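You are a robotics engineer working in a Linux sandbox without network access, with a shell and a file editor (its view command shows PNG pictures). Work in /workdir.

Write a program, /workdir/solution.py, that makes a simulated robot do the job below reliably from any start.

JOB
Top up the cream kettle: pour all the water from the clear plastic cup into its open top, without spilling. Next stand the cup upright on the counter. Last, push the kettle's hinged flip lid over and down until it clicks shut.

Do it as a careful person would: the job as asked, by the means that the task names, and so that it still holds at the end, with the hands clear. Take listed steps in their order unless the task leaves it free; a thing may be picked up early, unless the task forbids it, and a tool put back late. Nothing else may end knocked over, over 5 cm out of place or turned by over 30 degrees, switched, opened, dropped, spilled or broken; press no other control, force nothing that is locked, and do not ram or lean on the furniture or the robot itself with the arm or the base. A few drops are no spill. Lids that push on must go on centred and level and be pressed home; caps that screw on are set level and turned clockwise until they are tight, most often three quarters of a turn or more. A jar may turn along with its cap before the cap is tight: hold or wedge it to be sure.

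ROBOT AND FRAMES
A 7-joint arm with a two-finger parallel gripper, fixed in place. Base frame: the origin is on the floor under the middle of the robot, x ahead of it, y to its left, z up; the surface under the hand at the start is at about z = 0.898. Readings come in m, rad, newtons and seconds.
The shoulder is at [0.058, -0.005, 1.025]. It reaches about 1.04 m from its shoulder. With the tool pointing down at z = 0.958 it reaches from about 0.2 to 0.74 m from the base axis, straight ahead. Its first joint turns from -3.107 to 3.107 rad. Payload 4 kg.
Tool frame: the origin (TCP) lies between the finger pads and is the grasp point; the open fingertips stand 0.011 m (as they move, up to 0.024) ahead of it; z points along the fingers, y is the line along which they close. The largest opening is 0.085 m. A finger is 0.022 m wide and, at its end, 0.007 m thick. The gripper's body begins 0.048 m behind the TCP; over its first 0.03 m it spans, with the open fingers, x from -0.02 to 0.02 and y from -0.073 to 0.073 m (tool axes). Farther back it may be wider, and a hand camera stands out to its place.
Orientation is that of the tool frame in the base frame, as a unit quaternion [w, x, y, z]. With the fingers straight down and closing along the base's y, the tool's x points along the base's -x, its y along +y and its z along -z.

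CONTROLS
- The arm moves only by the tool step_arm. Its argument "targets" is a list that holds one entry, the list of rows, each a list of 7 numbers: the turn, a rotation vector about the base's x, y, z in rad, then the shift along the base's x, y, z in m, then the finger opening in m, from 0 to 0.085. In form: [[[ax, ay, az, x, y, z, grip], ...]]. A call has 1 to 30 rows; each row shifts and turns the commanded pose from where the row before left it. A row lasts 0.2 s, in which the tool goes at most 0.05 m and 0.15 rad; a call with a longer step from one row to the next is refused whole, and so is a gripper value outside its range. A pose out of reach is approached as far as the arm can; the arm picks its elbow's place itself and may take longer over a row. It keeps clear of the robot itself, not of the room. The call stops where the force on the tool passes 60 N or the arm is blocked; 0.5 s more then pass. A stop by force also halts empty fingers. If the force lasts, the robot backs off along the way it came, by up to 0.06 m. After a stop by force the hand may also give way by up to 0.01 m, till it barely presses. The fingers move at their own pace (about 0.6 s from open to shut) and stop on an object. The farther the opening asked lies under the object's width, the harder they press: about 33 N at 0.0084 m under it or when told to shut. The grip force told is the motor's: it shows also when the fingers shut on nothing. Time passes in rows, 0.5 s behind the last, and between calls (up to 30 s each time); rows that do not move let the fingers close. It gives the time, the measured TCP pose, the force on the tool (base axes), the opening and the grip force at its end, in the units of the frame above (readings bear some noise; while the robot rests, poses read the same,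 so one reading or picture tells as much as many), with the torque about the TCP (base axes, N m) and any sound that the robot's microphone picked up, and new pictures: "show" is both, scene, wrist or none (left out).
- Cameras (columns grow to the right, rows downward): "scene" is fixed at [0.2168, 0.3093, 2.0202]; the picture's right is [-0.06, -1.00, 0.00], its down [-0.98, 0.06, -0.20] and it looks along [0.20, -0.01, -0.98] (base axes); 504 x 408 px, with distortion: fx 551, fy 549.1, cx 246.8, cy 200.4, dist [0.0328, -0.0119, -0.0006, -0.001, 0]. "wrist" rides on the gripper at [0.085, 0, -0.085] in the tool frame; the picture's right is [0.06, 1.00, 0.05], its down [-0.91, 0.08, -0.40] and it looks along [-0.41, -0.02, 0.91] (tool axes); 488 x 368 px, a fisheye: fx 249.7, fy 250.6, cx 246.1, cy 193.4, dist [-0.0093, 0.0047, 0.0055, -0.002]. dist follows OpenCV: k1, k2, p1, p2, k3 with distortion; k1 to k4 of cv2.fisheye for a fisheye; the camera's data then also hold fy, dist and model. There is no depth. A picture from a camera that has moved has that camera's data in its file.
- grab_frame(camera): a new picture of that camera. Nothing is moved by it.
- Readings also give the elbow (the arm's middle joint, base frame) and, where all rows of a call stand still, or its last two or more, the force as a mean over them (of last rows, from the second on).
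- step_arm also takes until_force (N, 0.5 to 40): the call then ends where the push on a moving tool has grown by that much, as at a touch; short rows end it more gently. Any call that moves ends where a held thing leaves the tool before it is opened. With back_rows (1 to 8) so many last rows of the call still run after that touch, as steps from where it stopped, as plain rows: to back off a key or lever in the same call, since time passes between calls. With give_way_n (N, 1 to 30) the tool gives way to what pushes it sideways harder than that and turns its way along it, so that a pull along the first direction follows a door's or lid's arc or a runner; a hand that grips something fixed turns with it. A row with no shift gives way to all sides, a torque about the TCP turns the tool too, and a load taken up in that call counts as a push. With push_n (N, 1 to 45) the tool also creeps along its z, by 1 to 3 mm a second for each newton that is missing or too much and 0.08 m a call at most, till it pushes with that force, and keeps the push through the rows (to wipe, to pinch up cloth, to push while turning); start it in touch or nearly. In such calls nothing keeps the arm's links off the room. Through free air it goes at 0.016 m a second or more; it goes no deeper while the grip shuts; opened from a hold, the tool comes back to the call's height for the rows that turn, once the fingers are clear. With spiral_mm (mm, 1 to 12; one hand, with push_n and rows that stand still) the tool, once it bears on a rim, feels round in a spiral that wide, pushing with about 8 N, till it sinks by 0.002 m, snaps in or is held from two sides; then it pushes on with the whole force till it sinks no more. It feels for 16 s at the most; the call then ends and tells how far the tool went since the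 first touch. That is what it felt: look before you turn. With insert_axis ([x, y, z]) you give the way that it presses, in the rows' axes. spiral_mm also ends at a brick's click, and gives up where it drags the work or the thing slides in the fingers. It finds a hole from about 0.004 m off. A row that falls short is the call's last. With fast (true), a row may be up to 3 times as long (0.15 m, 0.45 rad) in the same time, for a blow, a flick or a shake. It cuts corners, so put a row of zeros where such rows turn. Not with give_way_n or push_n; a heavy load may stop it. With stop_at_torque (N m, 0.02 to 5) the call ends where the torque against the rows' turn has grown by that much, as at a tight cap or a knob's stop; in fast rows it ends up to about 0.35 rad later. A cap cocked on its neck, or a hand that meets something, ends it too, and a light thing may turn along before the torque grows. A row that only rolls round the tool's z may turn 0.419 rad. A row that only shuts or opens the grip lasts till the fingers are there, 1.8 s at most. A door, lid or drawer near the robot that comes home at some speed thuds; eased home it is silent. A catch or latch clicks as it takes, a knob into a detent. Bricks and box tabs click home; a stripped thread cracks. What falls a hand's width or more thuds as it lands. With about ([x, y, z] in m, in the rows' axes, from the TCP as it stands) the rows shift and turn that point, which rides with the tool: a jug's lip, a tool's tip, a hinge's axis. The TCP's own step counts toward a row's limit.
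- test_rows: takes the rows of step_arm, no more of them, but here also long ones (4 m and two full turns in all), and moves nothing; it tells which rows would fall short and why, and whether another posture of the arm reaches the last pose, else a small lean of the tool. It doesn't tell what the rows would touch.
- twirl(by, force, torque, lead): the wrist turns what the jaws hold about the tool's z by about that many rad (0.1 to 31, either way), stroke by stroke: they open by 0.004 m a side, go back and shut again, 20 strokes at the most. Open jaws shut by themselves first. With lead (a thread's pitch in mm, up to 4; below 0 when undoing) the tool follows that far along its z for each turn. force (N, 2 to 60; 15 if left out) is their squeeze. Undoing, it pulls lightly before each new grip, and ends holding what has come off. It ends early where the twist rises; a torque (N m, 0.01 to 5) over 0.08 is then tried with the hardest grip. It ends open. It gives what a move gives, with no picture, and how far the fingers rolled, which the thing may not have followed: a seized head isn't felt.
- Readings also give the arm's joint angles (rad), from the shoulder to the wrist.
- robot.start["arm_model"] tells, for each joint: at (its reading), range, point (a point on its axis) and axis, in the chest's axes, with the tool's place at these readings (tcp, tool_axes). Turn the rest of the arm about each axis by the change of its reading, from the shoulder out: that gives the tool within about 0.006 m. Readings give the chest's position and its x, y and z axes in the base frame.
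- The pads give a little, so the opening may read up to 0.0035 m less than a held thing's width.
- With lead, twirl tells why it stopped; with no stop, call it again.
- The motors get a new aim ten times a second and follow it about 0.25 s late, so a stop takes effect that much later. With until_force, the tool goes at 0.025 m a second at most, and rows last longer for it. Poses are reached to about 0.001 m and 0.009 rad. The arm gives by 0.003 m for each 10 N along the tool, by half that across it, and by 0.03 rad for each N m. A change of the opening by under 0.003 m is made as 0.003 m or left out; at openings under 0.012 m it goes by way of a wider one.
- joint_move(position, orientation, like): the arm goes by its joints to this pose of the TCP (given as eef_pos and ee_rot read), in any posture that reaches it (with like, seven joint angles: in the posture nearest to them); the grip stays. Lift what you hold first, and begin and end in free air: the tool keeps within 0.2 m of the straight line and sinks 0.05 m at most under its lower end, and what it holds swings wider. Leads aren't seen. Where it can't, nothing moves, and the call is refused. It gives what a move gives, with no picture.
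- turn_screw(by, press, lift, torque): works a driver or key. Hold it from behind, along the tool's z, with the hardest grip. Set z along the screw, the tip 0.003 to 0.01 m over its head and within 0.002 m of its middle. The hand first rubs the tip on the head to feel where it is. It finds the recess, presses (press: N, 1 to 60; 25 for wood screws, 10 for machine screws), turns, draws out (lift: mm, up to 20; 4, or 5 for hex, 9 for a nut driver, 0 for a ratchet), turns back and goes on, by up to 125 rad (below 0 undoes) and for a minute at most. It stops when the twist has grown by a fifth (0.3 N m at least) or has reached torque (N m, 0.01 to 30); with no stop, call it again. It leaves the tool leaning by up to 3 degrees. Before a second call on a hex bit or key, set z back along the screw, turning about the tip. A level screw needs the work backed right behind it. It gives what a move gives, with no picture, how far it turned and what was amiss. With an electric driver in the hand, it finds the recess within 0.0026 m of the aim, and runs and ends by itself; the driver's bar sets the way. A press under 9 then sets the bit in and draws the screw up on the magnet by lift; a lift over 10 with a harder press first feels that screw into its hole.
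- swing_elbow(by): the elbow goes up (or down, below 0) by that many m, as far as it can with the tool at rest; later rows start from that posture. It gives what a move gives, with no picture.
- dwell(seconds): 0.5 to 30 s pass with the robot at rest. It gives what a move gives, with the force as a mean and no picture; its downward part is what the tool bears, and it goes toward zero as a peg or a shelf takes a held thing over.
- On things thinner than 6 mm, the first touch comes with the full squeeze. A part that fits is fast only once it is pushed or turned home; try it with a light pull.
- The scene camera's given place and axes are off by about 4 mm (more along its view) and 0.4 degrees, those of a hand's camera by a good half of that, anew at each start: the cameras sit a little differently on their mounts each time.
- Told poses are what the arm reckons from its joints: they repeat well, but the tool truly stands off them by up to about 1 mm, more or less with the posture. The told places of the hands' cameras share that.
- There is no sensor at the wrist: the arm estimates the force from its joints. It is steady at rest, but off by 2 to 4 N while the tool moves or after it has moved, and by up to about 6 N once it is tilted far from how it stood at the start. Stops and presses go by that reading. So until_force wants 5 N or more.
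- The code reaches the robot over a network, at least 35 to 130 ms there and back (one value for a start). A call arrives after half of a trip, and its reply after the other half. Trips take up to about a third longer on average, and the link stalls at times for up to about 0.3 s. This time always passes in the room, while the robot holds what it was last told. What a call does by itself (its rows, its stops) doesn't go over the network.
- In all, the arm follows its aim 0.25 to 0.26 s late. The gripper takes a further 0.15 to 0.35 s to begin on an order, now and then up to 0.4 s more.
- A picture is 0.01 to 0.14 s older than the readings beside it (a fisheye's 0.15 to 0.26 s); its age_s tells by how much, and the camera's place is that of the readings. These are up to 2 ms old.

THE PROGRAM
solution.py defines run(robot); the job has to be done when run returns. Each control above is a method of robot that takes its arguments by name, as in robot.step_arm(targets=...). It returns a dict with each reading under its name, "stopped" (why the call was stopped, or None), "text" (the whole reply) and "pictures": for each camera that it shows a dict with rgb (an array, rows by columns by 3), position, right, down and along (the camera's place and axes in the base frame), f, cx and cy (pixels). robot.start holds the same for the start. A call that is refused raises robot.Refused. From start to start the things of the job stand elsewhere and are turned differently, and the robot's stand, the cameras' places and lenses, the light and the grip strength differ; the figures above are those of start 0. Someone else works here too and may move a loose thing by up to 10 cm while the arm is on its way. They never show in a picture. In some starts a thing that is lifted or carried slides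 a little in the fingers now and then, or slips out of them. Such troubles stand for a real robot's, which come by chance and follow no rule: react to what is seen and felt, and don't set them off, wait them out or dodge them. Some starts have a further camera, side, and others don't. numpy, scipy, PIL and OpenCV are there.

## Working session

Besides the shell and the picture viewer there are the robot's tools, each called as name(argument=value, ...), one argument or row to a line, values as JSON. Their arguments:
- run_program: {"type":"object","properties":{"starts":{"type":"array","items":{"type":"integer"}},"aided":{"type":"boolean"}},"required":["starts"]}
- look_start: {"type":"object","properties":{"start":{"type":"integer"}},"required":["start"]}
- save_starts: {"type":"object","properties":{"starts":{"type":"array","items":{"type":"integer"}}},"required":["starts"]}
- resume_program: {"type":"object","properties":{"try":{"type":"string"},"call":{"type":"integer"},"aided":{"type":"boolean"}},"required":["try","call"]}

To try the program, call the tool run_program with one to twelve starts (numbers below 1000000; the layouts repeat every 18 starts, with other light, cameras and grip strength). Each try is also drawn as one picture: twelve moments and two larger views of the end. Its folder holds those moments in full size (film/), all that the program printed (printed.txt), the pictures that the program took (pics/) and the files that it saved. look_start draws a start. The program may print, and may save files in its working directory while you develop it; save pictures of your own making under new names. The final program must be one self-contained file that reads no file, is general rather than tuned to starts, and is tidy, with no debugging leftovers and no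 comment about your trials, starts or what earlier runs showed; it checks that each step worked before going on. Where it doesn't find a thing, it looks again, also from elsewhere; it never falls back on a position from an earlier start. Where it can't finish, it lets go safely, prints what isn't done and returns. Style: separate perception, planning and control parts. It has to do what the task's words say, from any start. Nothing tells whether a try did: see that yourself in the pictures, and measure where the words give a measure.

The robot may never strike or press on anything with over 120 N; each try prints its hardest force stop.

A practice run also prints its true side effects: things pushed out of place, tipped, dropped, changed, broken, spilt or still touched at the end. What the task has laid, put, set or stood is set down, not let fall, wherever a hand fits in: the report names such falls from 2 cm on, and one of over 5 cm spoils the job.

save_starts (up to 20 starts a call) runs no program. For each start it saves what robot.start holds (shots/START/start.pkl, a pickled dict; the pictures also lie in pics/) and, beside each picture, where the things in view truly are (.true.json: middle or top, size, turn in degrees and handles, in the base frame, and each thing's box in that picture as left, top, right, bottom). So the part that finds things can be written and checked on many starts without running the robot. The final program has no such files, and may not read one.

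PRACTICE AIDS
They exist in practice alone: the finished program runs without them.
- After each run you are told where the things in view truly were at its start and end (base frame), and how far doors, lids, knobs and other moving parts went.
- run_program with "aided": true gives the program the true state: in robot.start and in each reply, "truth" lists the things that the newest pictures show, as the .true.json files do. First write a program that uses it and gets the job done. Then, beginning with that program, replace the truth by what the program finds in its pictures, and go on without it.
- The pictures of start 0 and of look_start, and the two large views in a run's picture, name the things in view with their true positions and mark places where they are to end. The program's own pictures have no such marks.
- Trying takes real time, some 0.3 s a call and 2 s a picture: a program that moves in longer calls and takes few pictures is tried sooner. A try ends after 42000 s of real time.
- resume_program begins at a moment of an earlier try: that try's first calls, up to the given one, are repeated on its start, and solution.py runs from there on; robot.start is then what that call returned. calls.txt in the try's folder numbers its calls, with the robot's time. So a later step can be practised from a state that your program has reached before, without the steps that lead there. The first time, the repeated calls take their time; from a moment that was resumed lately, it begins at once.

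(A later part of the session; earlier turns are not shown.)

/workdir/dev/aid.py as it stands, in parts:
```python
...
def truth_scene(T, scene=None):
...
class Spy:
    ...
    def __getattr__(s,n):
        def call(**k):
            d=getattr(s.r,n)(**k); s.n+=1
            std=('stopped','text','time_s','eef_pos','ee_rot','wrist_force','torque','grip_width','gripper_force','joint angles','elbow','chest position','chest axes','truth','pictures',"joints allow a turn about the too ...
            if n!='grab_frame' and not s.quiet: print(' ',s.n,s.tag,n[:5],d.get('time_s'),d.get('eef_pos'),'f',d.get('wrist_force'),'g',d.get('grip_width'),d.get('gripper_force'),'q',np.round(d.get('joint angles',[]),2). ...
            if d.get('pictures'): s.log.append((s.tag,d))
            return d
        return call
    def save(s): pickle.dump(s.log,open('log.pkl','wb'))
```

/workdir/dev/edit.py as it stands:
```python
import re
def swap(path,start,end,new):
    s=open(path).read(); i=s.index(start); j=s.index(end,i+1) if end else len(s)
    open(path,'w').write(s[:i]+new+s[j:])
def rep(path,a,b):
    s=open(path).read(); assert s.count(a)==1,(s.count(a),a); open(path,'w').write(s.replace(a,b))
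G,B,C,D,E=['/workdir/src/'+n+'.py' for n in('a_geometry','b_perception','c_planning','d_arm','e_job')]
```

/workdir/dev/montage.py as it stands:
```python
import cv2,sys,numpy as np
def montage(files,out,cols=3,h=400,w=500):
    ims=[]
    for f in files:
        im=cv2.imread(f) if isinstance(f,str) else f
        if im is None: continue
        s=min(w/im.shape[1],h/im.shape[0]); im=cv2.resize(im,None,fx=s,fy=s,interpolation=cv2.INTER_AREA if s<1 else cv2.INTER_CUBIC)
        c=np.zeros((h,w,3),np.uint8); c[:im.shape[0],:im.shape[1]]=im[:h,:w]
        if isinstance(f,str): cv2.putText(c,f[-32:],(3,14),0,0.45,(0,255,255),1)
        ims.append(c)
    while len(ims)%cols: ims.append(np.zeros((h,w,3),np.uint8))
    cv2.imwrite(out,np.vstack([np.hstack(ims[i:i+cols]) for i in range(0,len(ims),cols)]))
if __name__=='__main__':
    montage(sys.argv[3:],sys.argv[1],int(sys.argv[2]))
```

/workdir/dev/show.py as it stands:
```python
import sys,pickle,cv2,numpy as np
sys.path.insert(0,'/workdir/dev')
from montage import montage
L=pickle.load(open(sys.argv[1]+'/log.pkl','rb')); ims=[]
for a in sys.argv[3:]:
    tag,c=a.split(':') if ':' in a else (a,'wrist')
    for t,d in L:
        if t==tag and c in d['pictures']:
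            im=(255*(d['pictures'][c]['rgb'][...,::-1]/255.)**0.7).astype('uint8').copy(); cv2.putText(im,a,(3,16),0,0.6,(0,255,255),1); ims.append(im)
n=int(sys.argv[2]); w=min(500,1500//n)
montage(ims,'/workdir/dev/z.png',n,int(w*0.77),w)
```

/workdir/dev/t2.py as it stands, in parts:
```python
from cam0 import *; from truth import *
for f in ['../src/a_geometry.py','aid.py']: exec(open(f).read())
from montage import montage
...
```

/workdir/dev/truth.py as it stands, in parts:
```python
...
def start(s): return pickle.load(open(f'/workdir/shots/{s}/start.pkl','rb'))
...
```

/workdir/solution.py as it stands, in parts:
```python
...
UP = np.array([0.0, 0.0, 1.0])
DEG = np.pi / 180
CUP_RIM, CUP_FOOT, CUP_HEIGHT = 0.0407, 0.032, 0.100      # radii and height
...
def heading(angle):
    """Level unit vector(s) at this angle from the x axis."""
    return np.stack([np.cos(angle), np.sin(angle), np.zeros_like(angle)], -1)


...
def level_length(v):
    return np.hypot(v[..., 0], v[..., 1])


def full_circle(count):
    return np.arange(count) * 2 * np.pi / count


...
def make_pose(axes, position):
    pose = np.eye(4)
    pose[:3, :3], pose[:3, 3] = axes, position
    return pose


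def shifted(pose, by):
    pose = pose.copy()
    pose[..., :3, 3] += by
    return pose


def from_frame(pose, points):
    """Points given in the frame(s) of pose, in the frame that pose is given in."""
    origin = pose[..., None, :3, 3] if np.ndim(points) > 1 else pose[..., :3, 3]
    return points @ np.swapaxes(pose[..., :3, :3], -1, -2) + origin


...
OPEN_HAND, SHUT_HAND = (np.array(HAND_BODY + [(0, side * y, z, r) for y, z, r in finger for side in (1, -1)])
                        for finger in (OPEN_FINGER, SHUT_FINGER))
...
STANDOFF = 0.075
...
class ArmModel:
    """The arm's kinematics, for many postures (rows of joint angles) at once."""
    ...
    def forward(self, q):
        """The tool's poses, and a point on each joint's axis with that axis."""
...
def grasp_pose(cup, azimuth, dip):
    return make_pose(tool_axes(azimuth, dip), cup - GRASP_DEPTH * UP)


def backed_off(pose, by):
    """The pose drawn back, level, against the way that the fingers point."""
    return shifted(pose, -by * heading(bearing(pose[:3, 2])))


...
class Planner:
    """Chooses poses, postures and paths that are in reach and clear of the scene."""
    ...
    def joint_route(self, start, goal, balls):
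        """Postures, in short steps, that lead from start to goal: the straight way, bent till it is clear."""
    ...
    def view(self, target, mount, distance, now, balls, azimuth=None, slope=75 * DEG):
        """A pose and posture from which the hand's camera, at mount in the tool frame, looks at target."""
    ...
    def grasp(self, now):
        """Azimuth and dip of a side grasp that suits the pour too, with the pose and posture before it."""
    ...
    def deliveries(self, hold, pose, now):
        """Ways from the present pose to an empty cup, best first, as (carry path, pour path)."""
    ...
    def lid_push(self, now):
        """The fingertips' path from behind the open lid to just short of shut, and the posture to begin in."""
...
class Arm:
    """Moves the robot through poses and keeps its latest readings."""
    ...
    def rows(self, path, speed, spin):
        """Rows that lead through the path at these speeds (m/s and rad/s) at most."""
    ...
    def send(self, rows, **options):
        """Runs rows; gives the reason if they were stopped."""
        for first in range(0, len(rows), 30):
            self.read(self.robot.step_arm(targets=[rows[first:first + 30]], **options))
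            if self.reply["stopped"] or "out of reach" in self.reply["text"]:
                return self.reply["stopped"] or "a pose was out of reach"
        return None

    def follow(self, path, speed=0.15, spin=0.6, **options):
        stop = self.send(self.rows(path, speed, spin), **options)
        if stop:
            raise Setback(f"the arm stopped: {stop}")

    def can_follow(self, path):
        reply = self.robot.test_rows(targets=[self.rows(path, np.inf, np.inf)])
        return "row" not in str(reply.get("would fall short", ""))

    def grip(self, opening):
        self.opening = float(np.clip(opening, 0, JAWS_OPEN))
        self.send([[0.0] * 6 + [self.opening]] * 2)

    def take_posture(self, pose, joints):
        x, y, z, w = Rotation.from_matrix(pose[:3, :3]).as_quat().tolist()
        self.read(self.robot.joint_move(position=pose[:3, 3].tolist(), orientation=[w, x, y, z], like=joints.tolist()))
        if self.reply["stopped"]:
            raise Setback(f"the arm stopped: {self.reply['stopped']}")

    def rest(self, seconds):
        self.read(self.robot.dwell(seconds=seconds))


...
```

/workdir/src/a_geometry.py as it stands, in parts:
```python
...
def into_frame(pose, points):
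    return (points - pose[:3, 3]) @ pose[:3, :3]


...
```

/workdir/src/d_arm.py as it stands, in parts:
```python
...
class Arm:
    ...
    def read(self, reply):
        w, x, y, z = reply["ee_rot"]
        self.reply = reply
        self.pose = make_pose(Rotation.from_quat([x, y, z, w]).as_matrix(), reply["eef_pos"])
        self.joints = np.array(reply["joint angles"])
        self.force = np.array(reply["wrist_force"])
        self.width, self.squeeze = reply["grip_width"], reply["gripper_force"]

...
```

```bash
cd /workdir/dev && python3 - <<'X'
from edit import *
rep('aid.py',"print(' ',s.n","s.note(' ',s.n")
rep('aid.py',"    def save(s): pickle.dump(s.log,open('log.pkl','wb'))","    lines=[]\n    def note(s,*a): s.lines.append(' '.join(map(str,a)))\n    def save(s): pickle.dump(s.log,open('log.pkl','wb')); open('trace.txt','w').write('\\n'.join(s.lines)+'\\n')")
X
cat > job_aided.py <<'E'
def run(robot):
    robot=Spy(robot)
    try: job(robot)
    except Setback as e: print('SETBACK',robot.tag,e)
    finally: robot.save()
def job(robot):
    arm=Arm(robot); model=ArmModel(robot.start); scene=truth_scene(robot.start['truth']); P=Planner(model,scene)
    w=robot.start['pictures']['wrist']; mount=np.linalg.inv(arm.pose)@make_pose(np.column_stack([w['right'],w['down'],w['along']]),w['position'])
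    def travel(q,balls=OPEN_HAND):
        for s in P.joint_route(arm.joints,q,balls): arm.take_posture(model.forward(s[None])[0][0],s)
    def look(tag,every=False):
        robot.tag=tag; T=[]
        for c in (('scene','side','wrist') if every else ('wrist',)):
            if c in robot.start['pictures']:
                d=robot.grab_frame(camera=c); d['pose']=arm.pose; d['q']=arm.joints; d['width']=arm.width; T=d['truth']
        robot.note('   cup',tag,[(t['centre'],t['tilt']) for t in T if t['name']=='mixing cup'],[t['now'] for t in T if t['name']=='kettle lid'])
        return T
    if arm.pose[2,3]<1.18: arm.follow([shifted(arm.pose,UP*(1.18-arm.pose[2,3]))])
    k=scene.kettle; az=k.yaw+np.pi/2
    pose,q=P.view(k.rim,mount,0.27,np.array([0.5,0.2,0,1.2,0,1.2,0]),OPEN_HAND,az); travel(q); truth_scene(look('kettleA',True),scene)
    pose,q=P.view(k.rim,mount,0.27,arm.joints,OPEN_HAND,az,48*DEG); travel(q); truth_scene(look('kettleB',True),scene)
    pose,q=P.view(scene.cup,mount,0.3,arm.joints,OPEN_HAND,None,90*DEG); travel(q); truth_scene(look('top',True),scene)
    for i in range(3):
        az,dip,pose,q=P.grasp(arm.joints); robot.note('grasp',az/DEG,dip/DEG,np.round(q,2)); travel(q); c=scene.cup
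        truth_scene(look('hover',True),scene)
        if level_length(c-scene.cup)>0.015: print('moved at hover'); continue
        g=grasp_pose(scene.cup,az,dip); arm.follow([backed_off(g,STANDOFF)]); truth_scene(look('before'),scene)
        if level_length(c-scene.cup)>0.015: print('moved at before'); arm.follow([pose]); continue
        g=grasp_pose(scene.cup,az,dip); arm.follow([backed_off(g,0.035)],speed=0.06); truth_scene(look('near'),scene)
        if level_length(c-scene.cup)>0.015: print('moved at near'); arm.follow([backed_off(g,STANDOFF),pose]); continue
        break
    arm.follow([g],speed=0.04); look('in')
    arm.grip(0.070); look('grip')
    hold=np.linalg.inv(g)@make_pose(np.eye(3),scene.cup)
    arm.follow([shifted(g,0.015*UP)],speed=0.04); look('lifted')
    for carry,pour in P.deliveries(hold,arm.pose,arm.joints):
        if arm.can_follow(carry+pour): break
    robot.note('lip',np.round(from_frame(np.array(pour)@hold,heading(full_circle(60))*CUP_RIM)[...,2].min(1)-scene.kettle.rim[2],3))
    arm.follow(carry[:8],speed=0.12,spin=0.5); look('crest',True)
    arm.follow(carry[8:],speed=0.12,spin=0.5); look('carried')
    arm.follow(pour[:4],spin=0.35); look('p40',True)
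    arm.follow(pour[4:8],spin=0.15); look('p80')
    arm.follow(pour[8:],spin=0.2)
    arm.rest(2); look('poured',True)
    arm.follow(pour[::-1]); look('righted')
    arm.follow(carry[::-1]+[shifted(g,0.015*UP)]); look('back')
    arm.send(arm.rows([shifted(g,-0.008*UP)],0.01,1),until_force=5); look('down'); arm.grip(0.085); look('open')
    arm.follow([backed_off(arm.pose,STANDOFF),pose],speed=0.08); look('placed',True)
    arm.grip(0); path,q=P.lid_push(arm.joints); travel(q,SHUT_HAND); look('lid0')
    arm.follow(path[:11],speed=0.04); look('lid1',True); arm.follow(path[11:],speed=0.05)
    for i in range(8):
        arm.send([[0,0,0,0,0,-0.003,0.0]]*3)
        if 'click' in arm.reply.get('heard','') or arm.force[2]>42: break
    print('press',i,arm.force,arm.reply.get('heard'))
    arm.follow([shifted(arm.pose,0.12*UP)]); look('end')
    pose,q=P.view(k.rim,mount,0.27,arm.joints,SHUT_HAND,k.yaw+np.pi/2,48*DEG); travel(q); look('shut',True)
E
cat ../src/{a_geometry,c_planning,d_arm}.py aid.py job_aided.py > ../solution.py
```

```text
(no output)
```

run_program(
  starts=[0,2,3,5,8,13],
  aided=true,
)

```text
start 0: the program ran to its end; ended at 129 s after 80 calls; force stops 0; side effects: none; picture: runs/005_start0/film.png
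truly, at the start (base frame, m): mixing cup middle [0.316, 0.204, 0.948], turned 153.0 degrees; kettle middle [0.501, 0.445, 1.012], turned -83.0 degrees; break counter top [0.568, -0.125, 0.898], turned -84.0 degrees; kettle lid middle [0.504, 0.423, 1.171], turned to 82.0 degrees (shut 0.0, open 82.0); mug middle [0.461, 0.17, 0.946], turned -41.0 degrees; mug middle [0.404, -0.064, 0.946], turned -49.0 degrees; mug middle [0.555, -0.149, 0.946], turned -108.0 degrees; tea towel middle [0.691, 0.029, 0.901], its own corners [[0.607, 0.097, 0.899], [0.607, 0.091, 0.901], [0.611, 0.092, 0.903], [0.615, 0.095, 0.905]], 27% lying open; kettle switch middle [0.408, 0.409, 0.936], turned to 0.0 degrees (shut 0.0, open 14.0); kettle base middle [0.496, 0.471, 0.91], turned -72.0 degrees; tea towel middle [0.718, -0.209, 0.901], its own corners [[0.628, -0.149, 0.899], [0.629, -0.156, 0.901], [0.632, -0.154, 0.903], [0.636, -0.151, 0.905]], 27% lying open
truly, at the end (base frame, m): mixing cup middle [0.317, 0.203, 0.948], turned 160.0 degrees; kettle middle [0.501, 0.445, 1.012], turned -83.0 degrees; break counter top [0.568, -0.125, 0.898], turned -84.0 degrees; kettle lid middle [0.498, 0.473, 1.113], turned to -0.0 degrees (shut 0.0, open 82.0); kettle switch middle [0.408, 0.409, 0.936], turned to 0.0 degrees (shut 0.0, open 14.0); kettle base middle [0.496, 0.471, 0.91], turned -72.0 degrees; mug middle [0.461, 0.17, 0.946], turned -41.0 degrees
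truly, parts that move: kettle lid turns from 0 (shut) to 82 (open) degrees: 82 at the start, -0 to 82 on the way, -0 at the end; kettle switch turns from 0 (shut) to 14 (open) degrees: 0 at the start, 0 to 0 on the way, 0 at the end; spare glove drawer slides from 0 (shut) to 376 (open) mm: 0 at the start, 0 to 0 on the way, 0 at the end
press 1 [-0.4  0.5 10.6] click

start 2: the program ran to its end; ended at 119 s after 85 calls; force stops 0; side effects: none; picture: runs/005_start2/film.png
truly, at the start (base frame, m): mixing cup middle [0.373, 0.111, 0.951], turned 40.0 degrees; kettle middle [0.552, 0.372, 1.015], turned -116.0 degrees; break counter top [0.553, -0.201, 0.901], turned -90.0 degrees; kettle lid middle [0.543, 0.352, 1.173], turned to 82.0 degrees (shut 0.0, open 82.0); mug middle [0.48, -0.095, 0.948], turned -134.0 degrees; mug middle [0.415, -0.223, 0.948], turned -112.0 degrees; tea towel middle [0.694, -0.062, 0.903], its own corners [[0.618, 0.015, 0.902], [0.617, 0.009, 0.903], [0.621, 0.009, 0.905], [0.625, 0.012, 0.907]], 27% lying open; mug middle [0.549, -0.318, 0.948], turned -86.0 degrees; kettle switch middle [0.454, 0.392, 0.939], turned to 0.0 degrees (shut 0.0, open 14.0)
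truly, at the end (base frame, m): mixing cup middle [0.372, 0.111, 0.951], turned 40.0 degrees; kettle middle [0.552, 0.372, 1.015], turned -116.0 degrees; break counter top [0.553, -0.201, 0.901], turned -90.0 degrees; kettle lid middle [0.564, 0.397, 1.115], turned to -0.0 degrees (shut 0.0, open 82.0); kettle switch middle [0.454, 0.392, 0.939], turned to 0.0 degrees (shut 0.0, open 14.0); kettle base middle [0.567, 0.403, 0.912], turned -107.0 degrees
truly, parts that move: kettle lid turns from 0 (shut) to 82 (open) degrees: 82 at the start, -0 to 82 on the way, -0 at the end; kettle switch turns from 0 (shut) to 14 (open) degrees: 0 at the start, 0 to 0 on the way, 0 at the end; spare glove drawer slides from 0 (shut) to 376 (open) mm: 0 at the start, 0 to 0 on the way, 0 at the end
press 1 [ 0.8  0.4 12.7] click

start 3: the program ran to its end; ended at 125 s after 91 calls; force stops 0; side effects: none; picture: runs/005_start3/film.png
truly, at the start (base frame, m): mixing cup middle [0.367, 0.419, 0.95], turned -19.0 degrees; kettle middle [0.56, 0.442, 1.014], turned -75.0 degrees; break counter top [0.589, -0.12, 0.9], turned -86.0 degrees; kettle lid middle [0.566, 0.422, 1.172], turned to 82.0 degrees (shut 0.0, open 82.0); mug middle [0.537, 0.131, 0.947], turned -153.0 degrees; mug middle [0.408, -0.122, 0.947], turned -126.0 degrees; tea towel middle [0.719, 0.029, 0.902], its own corners [[0.638, 0.101, 0.9], [0.637, 0.094, 0.902], [0.641, 0.095, 0.904], [0.645, 0.098, 0.906]], 27% lying open; kettle switch middle [0.473, 0.394, 0.938], turned to 0.0 degrees (shut 0.0, open 14.0); mug middle [0.511, -0.25, 0.947], turned -82.0 degrees; tea towel middle [0.735, -0.21, 0.902], its own corners [[0.648, -0.146, 0.9], [0.648, -0.153, 0.902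], [0.652, -0.151, 0.904], [0.656, -0.148, 0.906]], 27% lying open
truly, at the end (base frame, m): mixing cup middle [0.367, 0.419, 0.95], turned -32.0 degrees; kettle middle [0.56, 0.442, 1.013], turned -75.0 degrees; break counter top [0.589, -0.12, 0.9], turned -86.0 degrees; kettle lid middle [0.553, 0.47, 1.114], turned to -0.0 degrees (shut 0.0, open 82.0); kettle switch middle [0.473, 0.394, 0.938], turned to 0.0 degrees (shut 0.0, open 14.0); kettle base middle [0.549, 0.478, 0.911], turned -81.0 degrees; mug middle [0.537, 0.131, 0.947], turned -153.0 degrees
truly, parts that move: kettle lid turns from 0 (shut) to 82 (open) degrees: 82 at the start, -0 to 82 on the way, -0 at the end; kettle switch turns from 0 (shut) to 14 (open) degrees: 0 at the start, 0 to 0 on the way, 0 at the end
press 2 [-1.4 -0.9 20.3] click

start 5: the program ran to its end; ended at 128 s after 91 calls; force stops 0; side effects: none; picture: runs/005_start5/film.png
truly, at the start (base frame, m): mixing cup middle [0.387, 0.036, 0.943], turned -109.0 degrees; kettle middle [0.649, -0.045, 1.007], turned -134.0 degrees; break counter top [0.279, -0.487, 0.893], turned -130.0 degrees; kettle lid middle [0.634, -0.062, 1.166], turned to 81.8 degrees (shut 0.0, open 82.0); kettle switch middle [0.563, 0.005, 0.932], turned to 0.0 degrees (shut 0.0, open 14.0); mug middle [0.301, -0.287, 0.941], turned -139.0 degrees; kettle base middle [0.673, -0.028, 0.905], turned -139.0 degrees; spare glove drawer middle [0.576, 0.022, 0.732], slid to 0.0 (shut 0.0, open 0.376)
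truly, at the end (base frame, m): mixing cup middle [0.385, 0.039, 0.943], turned -102.0 degrees; kettle middle [0.649, -0.045, 1.007], turned -134.0 degrees; break counter top [0.279, -0.487, 0.893], turned -130.0 degrees; kettle lid middle [0.669, -0.026, 1.108], turned to -0.0 degrees (shut 0.0, open 82.0); kettle switch middle [0.563, 0.005, 0.931], turned to 0.0 degrees (shut 0.0, open 14.0); kettle base middle [0.673, -0.028, 0.905], turned -139.0 degrees
truly, parts that move: kettle lid turns from 0 (shut) to 82 (open) degrees: 81.8 at the start, -0 to 81.8 on the way, -0 at the end; kettle switch turns from 0 (shut) to 14 (open) degrees: 0 at the start, 0 to 0 on the way, 0 at the end; spare glove drawer slides from 0 (shut) to 376 (open) mm: 0 at the start, 0 to 0 on the way, 0 at the end
press 1 [-0.9  0.4 14.1] click

start 8: the program ran to its end; ended at 131 s after 92 calls; force stops 0; side effects: none; picture: runs/005_start8/film.png
truly, at the start (base frame, m): mixing cup middle [0.342, 0.12, 0.941], turned -40.0 degrees; kettle middle [0.548, 0.381, 1.005], turned -103.0 degrees; break counter top [0.566, -0.185, 0.891], turned -87.0 degrees; kettle lid middle [0.544, 0.359, 1.164], turned to 82.0 degrees (shut 0.0, open 82.0); mug middle [0.419, -0.02, 0.939], turned -70.0 degrees; mug middle [0.527, 0.13, 0.939], turned -123.0 degrees; mug middle [0.491, -0.24, 0.939], turned -130.0 degrees; tea towel middle [0.699, -0.038, 0.894], its own corners [[0.619, 0.035, 0.892], [0.619, 0.028, 0.894], [0.623, 0.029, 0.896], [0.626, 0.032, 0.898]], 27% lying open; kettle switch middle [0.449, 0.379, 0.929], turned to 0.0 degrees (shut 0.0, open 14.0)
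truly, at the end (base frame, m): mixing cup middle [0.345, 0.121, 0.941], turned -29.0 degrees; kettle middle [0.548, 0.381, 1.005], turned -103.0 degrees; break counter top [0.566, -0.185, 0.891], turned -87.0 degrees; kettle lid middle [0.555, 0.408, 1.106], turned to -0.0 degrees (shut 0.0, open 82.0); kettle switch middle [0.449, 0.379, 0.929], turned to 0.0 degrees (shut 0.0, open 14.0); kettle base middle [0.559, 0.414, 0.903], turned -95.0 degrees; mug middle [0.527, 0.13, 0.939], turned -123.0 degrees
truly, parts that move: kettle lid turns from 0 (shut) to 82 (open) degrees: 82 at the start, -0 to 82 on the way, -0 at the end; kettle switch turns from 0 (shut) to 14 (open) degrees: 0 at the start, 0 to 0 on the way, 0 at the end; spare glove drawer slides from 0 (shut) to 376 (open) mm: 0 at the start, 0 to 0 on the way, 0 at the end
press 1 [-2.3  0.5 13.8] click

start 13: the program ran to its end; ended at 129 s after 90 calls; force stops 0; side effects: none; picture: runs/005_start13/film.png
truly, at the start (base frame, m): mixing cup middle [0.484, 0.018, 0.941], turned 29.0 degrees; kettle middle [0.609, 0.208, 1.005], turned -52.0 degrees; break counter top [0.626, -0.385, 0.891], turned -87.0 degrees; kettle lid middle [0.623, 0.191, 1.163], turned to 82.0 degrees (shut 0.0, open 82.0); mug middle [0.579, -0.136, 0.938], turned -111.0 degrees; mug middle [0.541, -0.284, 0.938], turned -46.0 degrees; kettle switch middle [0.547, 0.13, 0.929], turned to 0.0 degrees (shut 0.0, open 14.0); tea towel middle [0.759, -0.239, 0.893], its own corners [[0.679, -0.166, 0.892], [0.679, -0.172, 0.893], [0.683, -0.171, 0.895], [0.687, -0.168, 0.897]], 27% lying open; kettle base middle [0.593, 0.233, 0.902], turned -70.0 degrees; mug middle [0.622, -0.455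, 0.938], turned -82.0 degrees
truly, at the end (base frame, m): mixing cup middle [0.482, 0.018, 0.941], turned 27.0 degrees; kettle middle [0.609, 0.208, 1.005], turned -52.0 degrees; break counter top [0.626, -0.385, 0.891], turned -87.0 degrees; kettle lid middle [0.593, 0.231, 1.105], turned to -0.0 degrees (shut 0.0, open 82.0); kettle switch middle [0.547, 0.13, 0.929], turned to 0.0 degrees (shut 0.0, open 14.0); kettle base middle [0.593, 0.233, 0.902], turned -70.0 degrees; mug middle [0.579, -0.136, 0.938], turned -111.0 degrees
truly, parts that move: kettle lid turns from 0 (shut) to 82 (open) degrees: 82 at the start, -0 to 82 on the way, -0 at the end; kettle switch turns from 0 (shut) to 14 (open) degrees: 0 at the start, 0 to 0 on the way, 0 at the end
press 0 [-0.7  2.1  4.1] click
```

```bash
cd /workdir/dev && cat > inhand.py <<'E'
import sys
for f in ['../src/a_geometry.py','aid.py']: exec(open(f).read())
for r in sys.argv[1:]:
    L=pickle.load(open(r+'/log.pkl','rb')); out=[]
    for t,d in L:
        if 'wrist' in d['pictures'] and t in('in','grip','lifted','crest','carried','p40','poured','righted','back','down'):
            c=[x for x in d['truth'] if x['name']=='mixing cup'][0]
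            out.append('%s %s t%d w%.1f'%(t,np.round(into_frame(d['pose'],np.array(c['centre']))*1000).astype(int).tolist(),c['tilt'],d['width']*1000))
    print(r[-10:],'|'.join(out).replace(', ',','))
E
python3 inhand.py ../runs/005*; grep -h "heard\|stopped" ../runs/005*/trace.txt | sed 's/\[[^]]*\]//g' | cut -c1-90 | head -4; cd ..; python3 dev/show.py runs/005_start0 4 kettleA kettleB top hover before near grip crest p40 p80 poured righted back placed lid1 shut
```

```text
005_start0 in [-11,0,1] t0 w85.1|grip [-11,0,2] t0 w80.0|lifted [-11,0,2] t1 w80.0|crest [-10,1,2] t1 w79.1|carried [-10,0,2] t1 w79.1|p40 [-10,0,2] t40 w79.1|poured [-11,-1,2] t108 w79.1|righted [-8,0,3] t1 w78.4|back [-6,0,2] t0 w78.0|down [-6,0,1] t0 w78.0
05_start13 in [-10,-1,2] t0 w85.1|grip [-10,0,3] t0 w78.4|lifted [-10,1,2] t0 w78.4|crest [-11,1,3] t0 w78.4|carried [-4,0,1] t1 w77.5|p40 [-4,1,1] t40 w77.5|poured [-4,1,1] t108 w77.5|righted [-4,0,2] t0 w77.5|back [-1,0,0] t1 w77.3|down [-2,0,-1] t0 w77.3
005_start2 in [-10,0,2] t0 w85.3|grip [-10,0,2] t0 w79.1|lifted [-11,0,2] t1 w79.1|crest [-10,0,2] t0 w79.1|carried [-10,0,1] t0 w79.1|p40 [-10,0,2] t40 w79.1|poured [-10,0,2] t108 w79.1|righted [-11,-1,2] t0 w79.1|back [-11,0,2] t1 w79.1|down [-10,0,2] t0 w79.1
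005_start3 in [-9,1,2] t0 w85.1|grip [-10,0,3] t0 w80.5|lifted [-10,0,3] t0 w80.5|crest [-8,0,2] t1 w79.9|carried [-7,0,2] t1 w79.2|p40 [-6,0,2] t39 w79.2|poured [-6,0,2] t108 w78.8|righted [-6,0,3] t1 w78.8|back [3,-1,1] t1 w76.9|down [2,0,1] t1 w76.9
005_start5 in [-10,1,2] t0 w85.1|grip [-10,0,3] t0 w79.6|lifted [-10,0,2] t0 w79.6|crest [-18,-1,5] t0 w79.2|carried [-17,0,6] t1 w79.2|p40 [-18,0,6] t40 w79.2|poured [-17,0,5] t108 w79.2|righted [-12,0,2] t1 w78.5|back [-8,0,-2] t1 w77.9|down [-7,0,-2] t1 w77.9
005_start8 in [-10,0,3] t0 w85.3|grip [-10,0,3] t0 w80.0|lifted [-9,0,3] t1 w80.0|crest [-9,0,4] t1 w79.6|carried [-9,0,4] t1 w79.2|p40 [-4,0,5] t40 w77.9|poured [-4,1,5] t108 w77.9|righted [-1,-1,4] t1 w77.3|back [0,0,4] t1 w77.3|down [0,0,4] t0 w77.3
  54 back step_ 90.5  f  g 0.078 22.1 q  stopped in row 12: the force on the tool changed 
  73 lid1 step_ 119.2  f  g 0.0 23.1 q   {'heard': 'click'}
  83 lid1 step_ 122.8  f  g 0.0 46.7 q   {'heard': 'click'}
  59 back step_ 89.1  f  g 0.0791 46.6 q  stopped in row 10: the force on the tool changed
```

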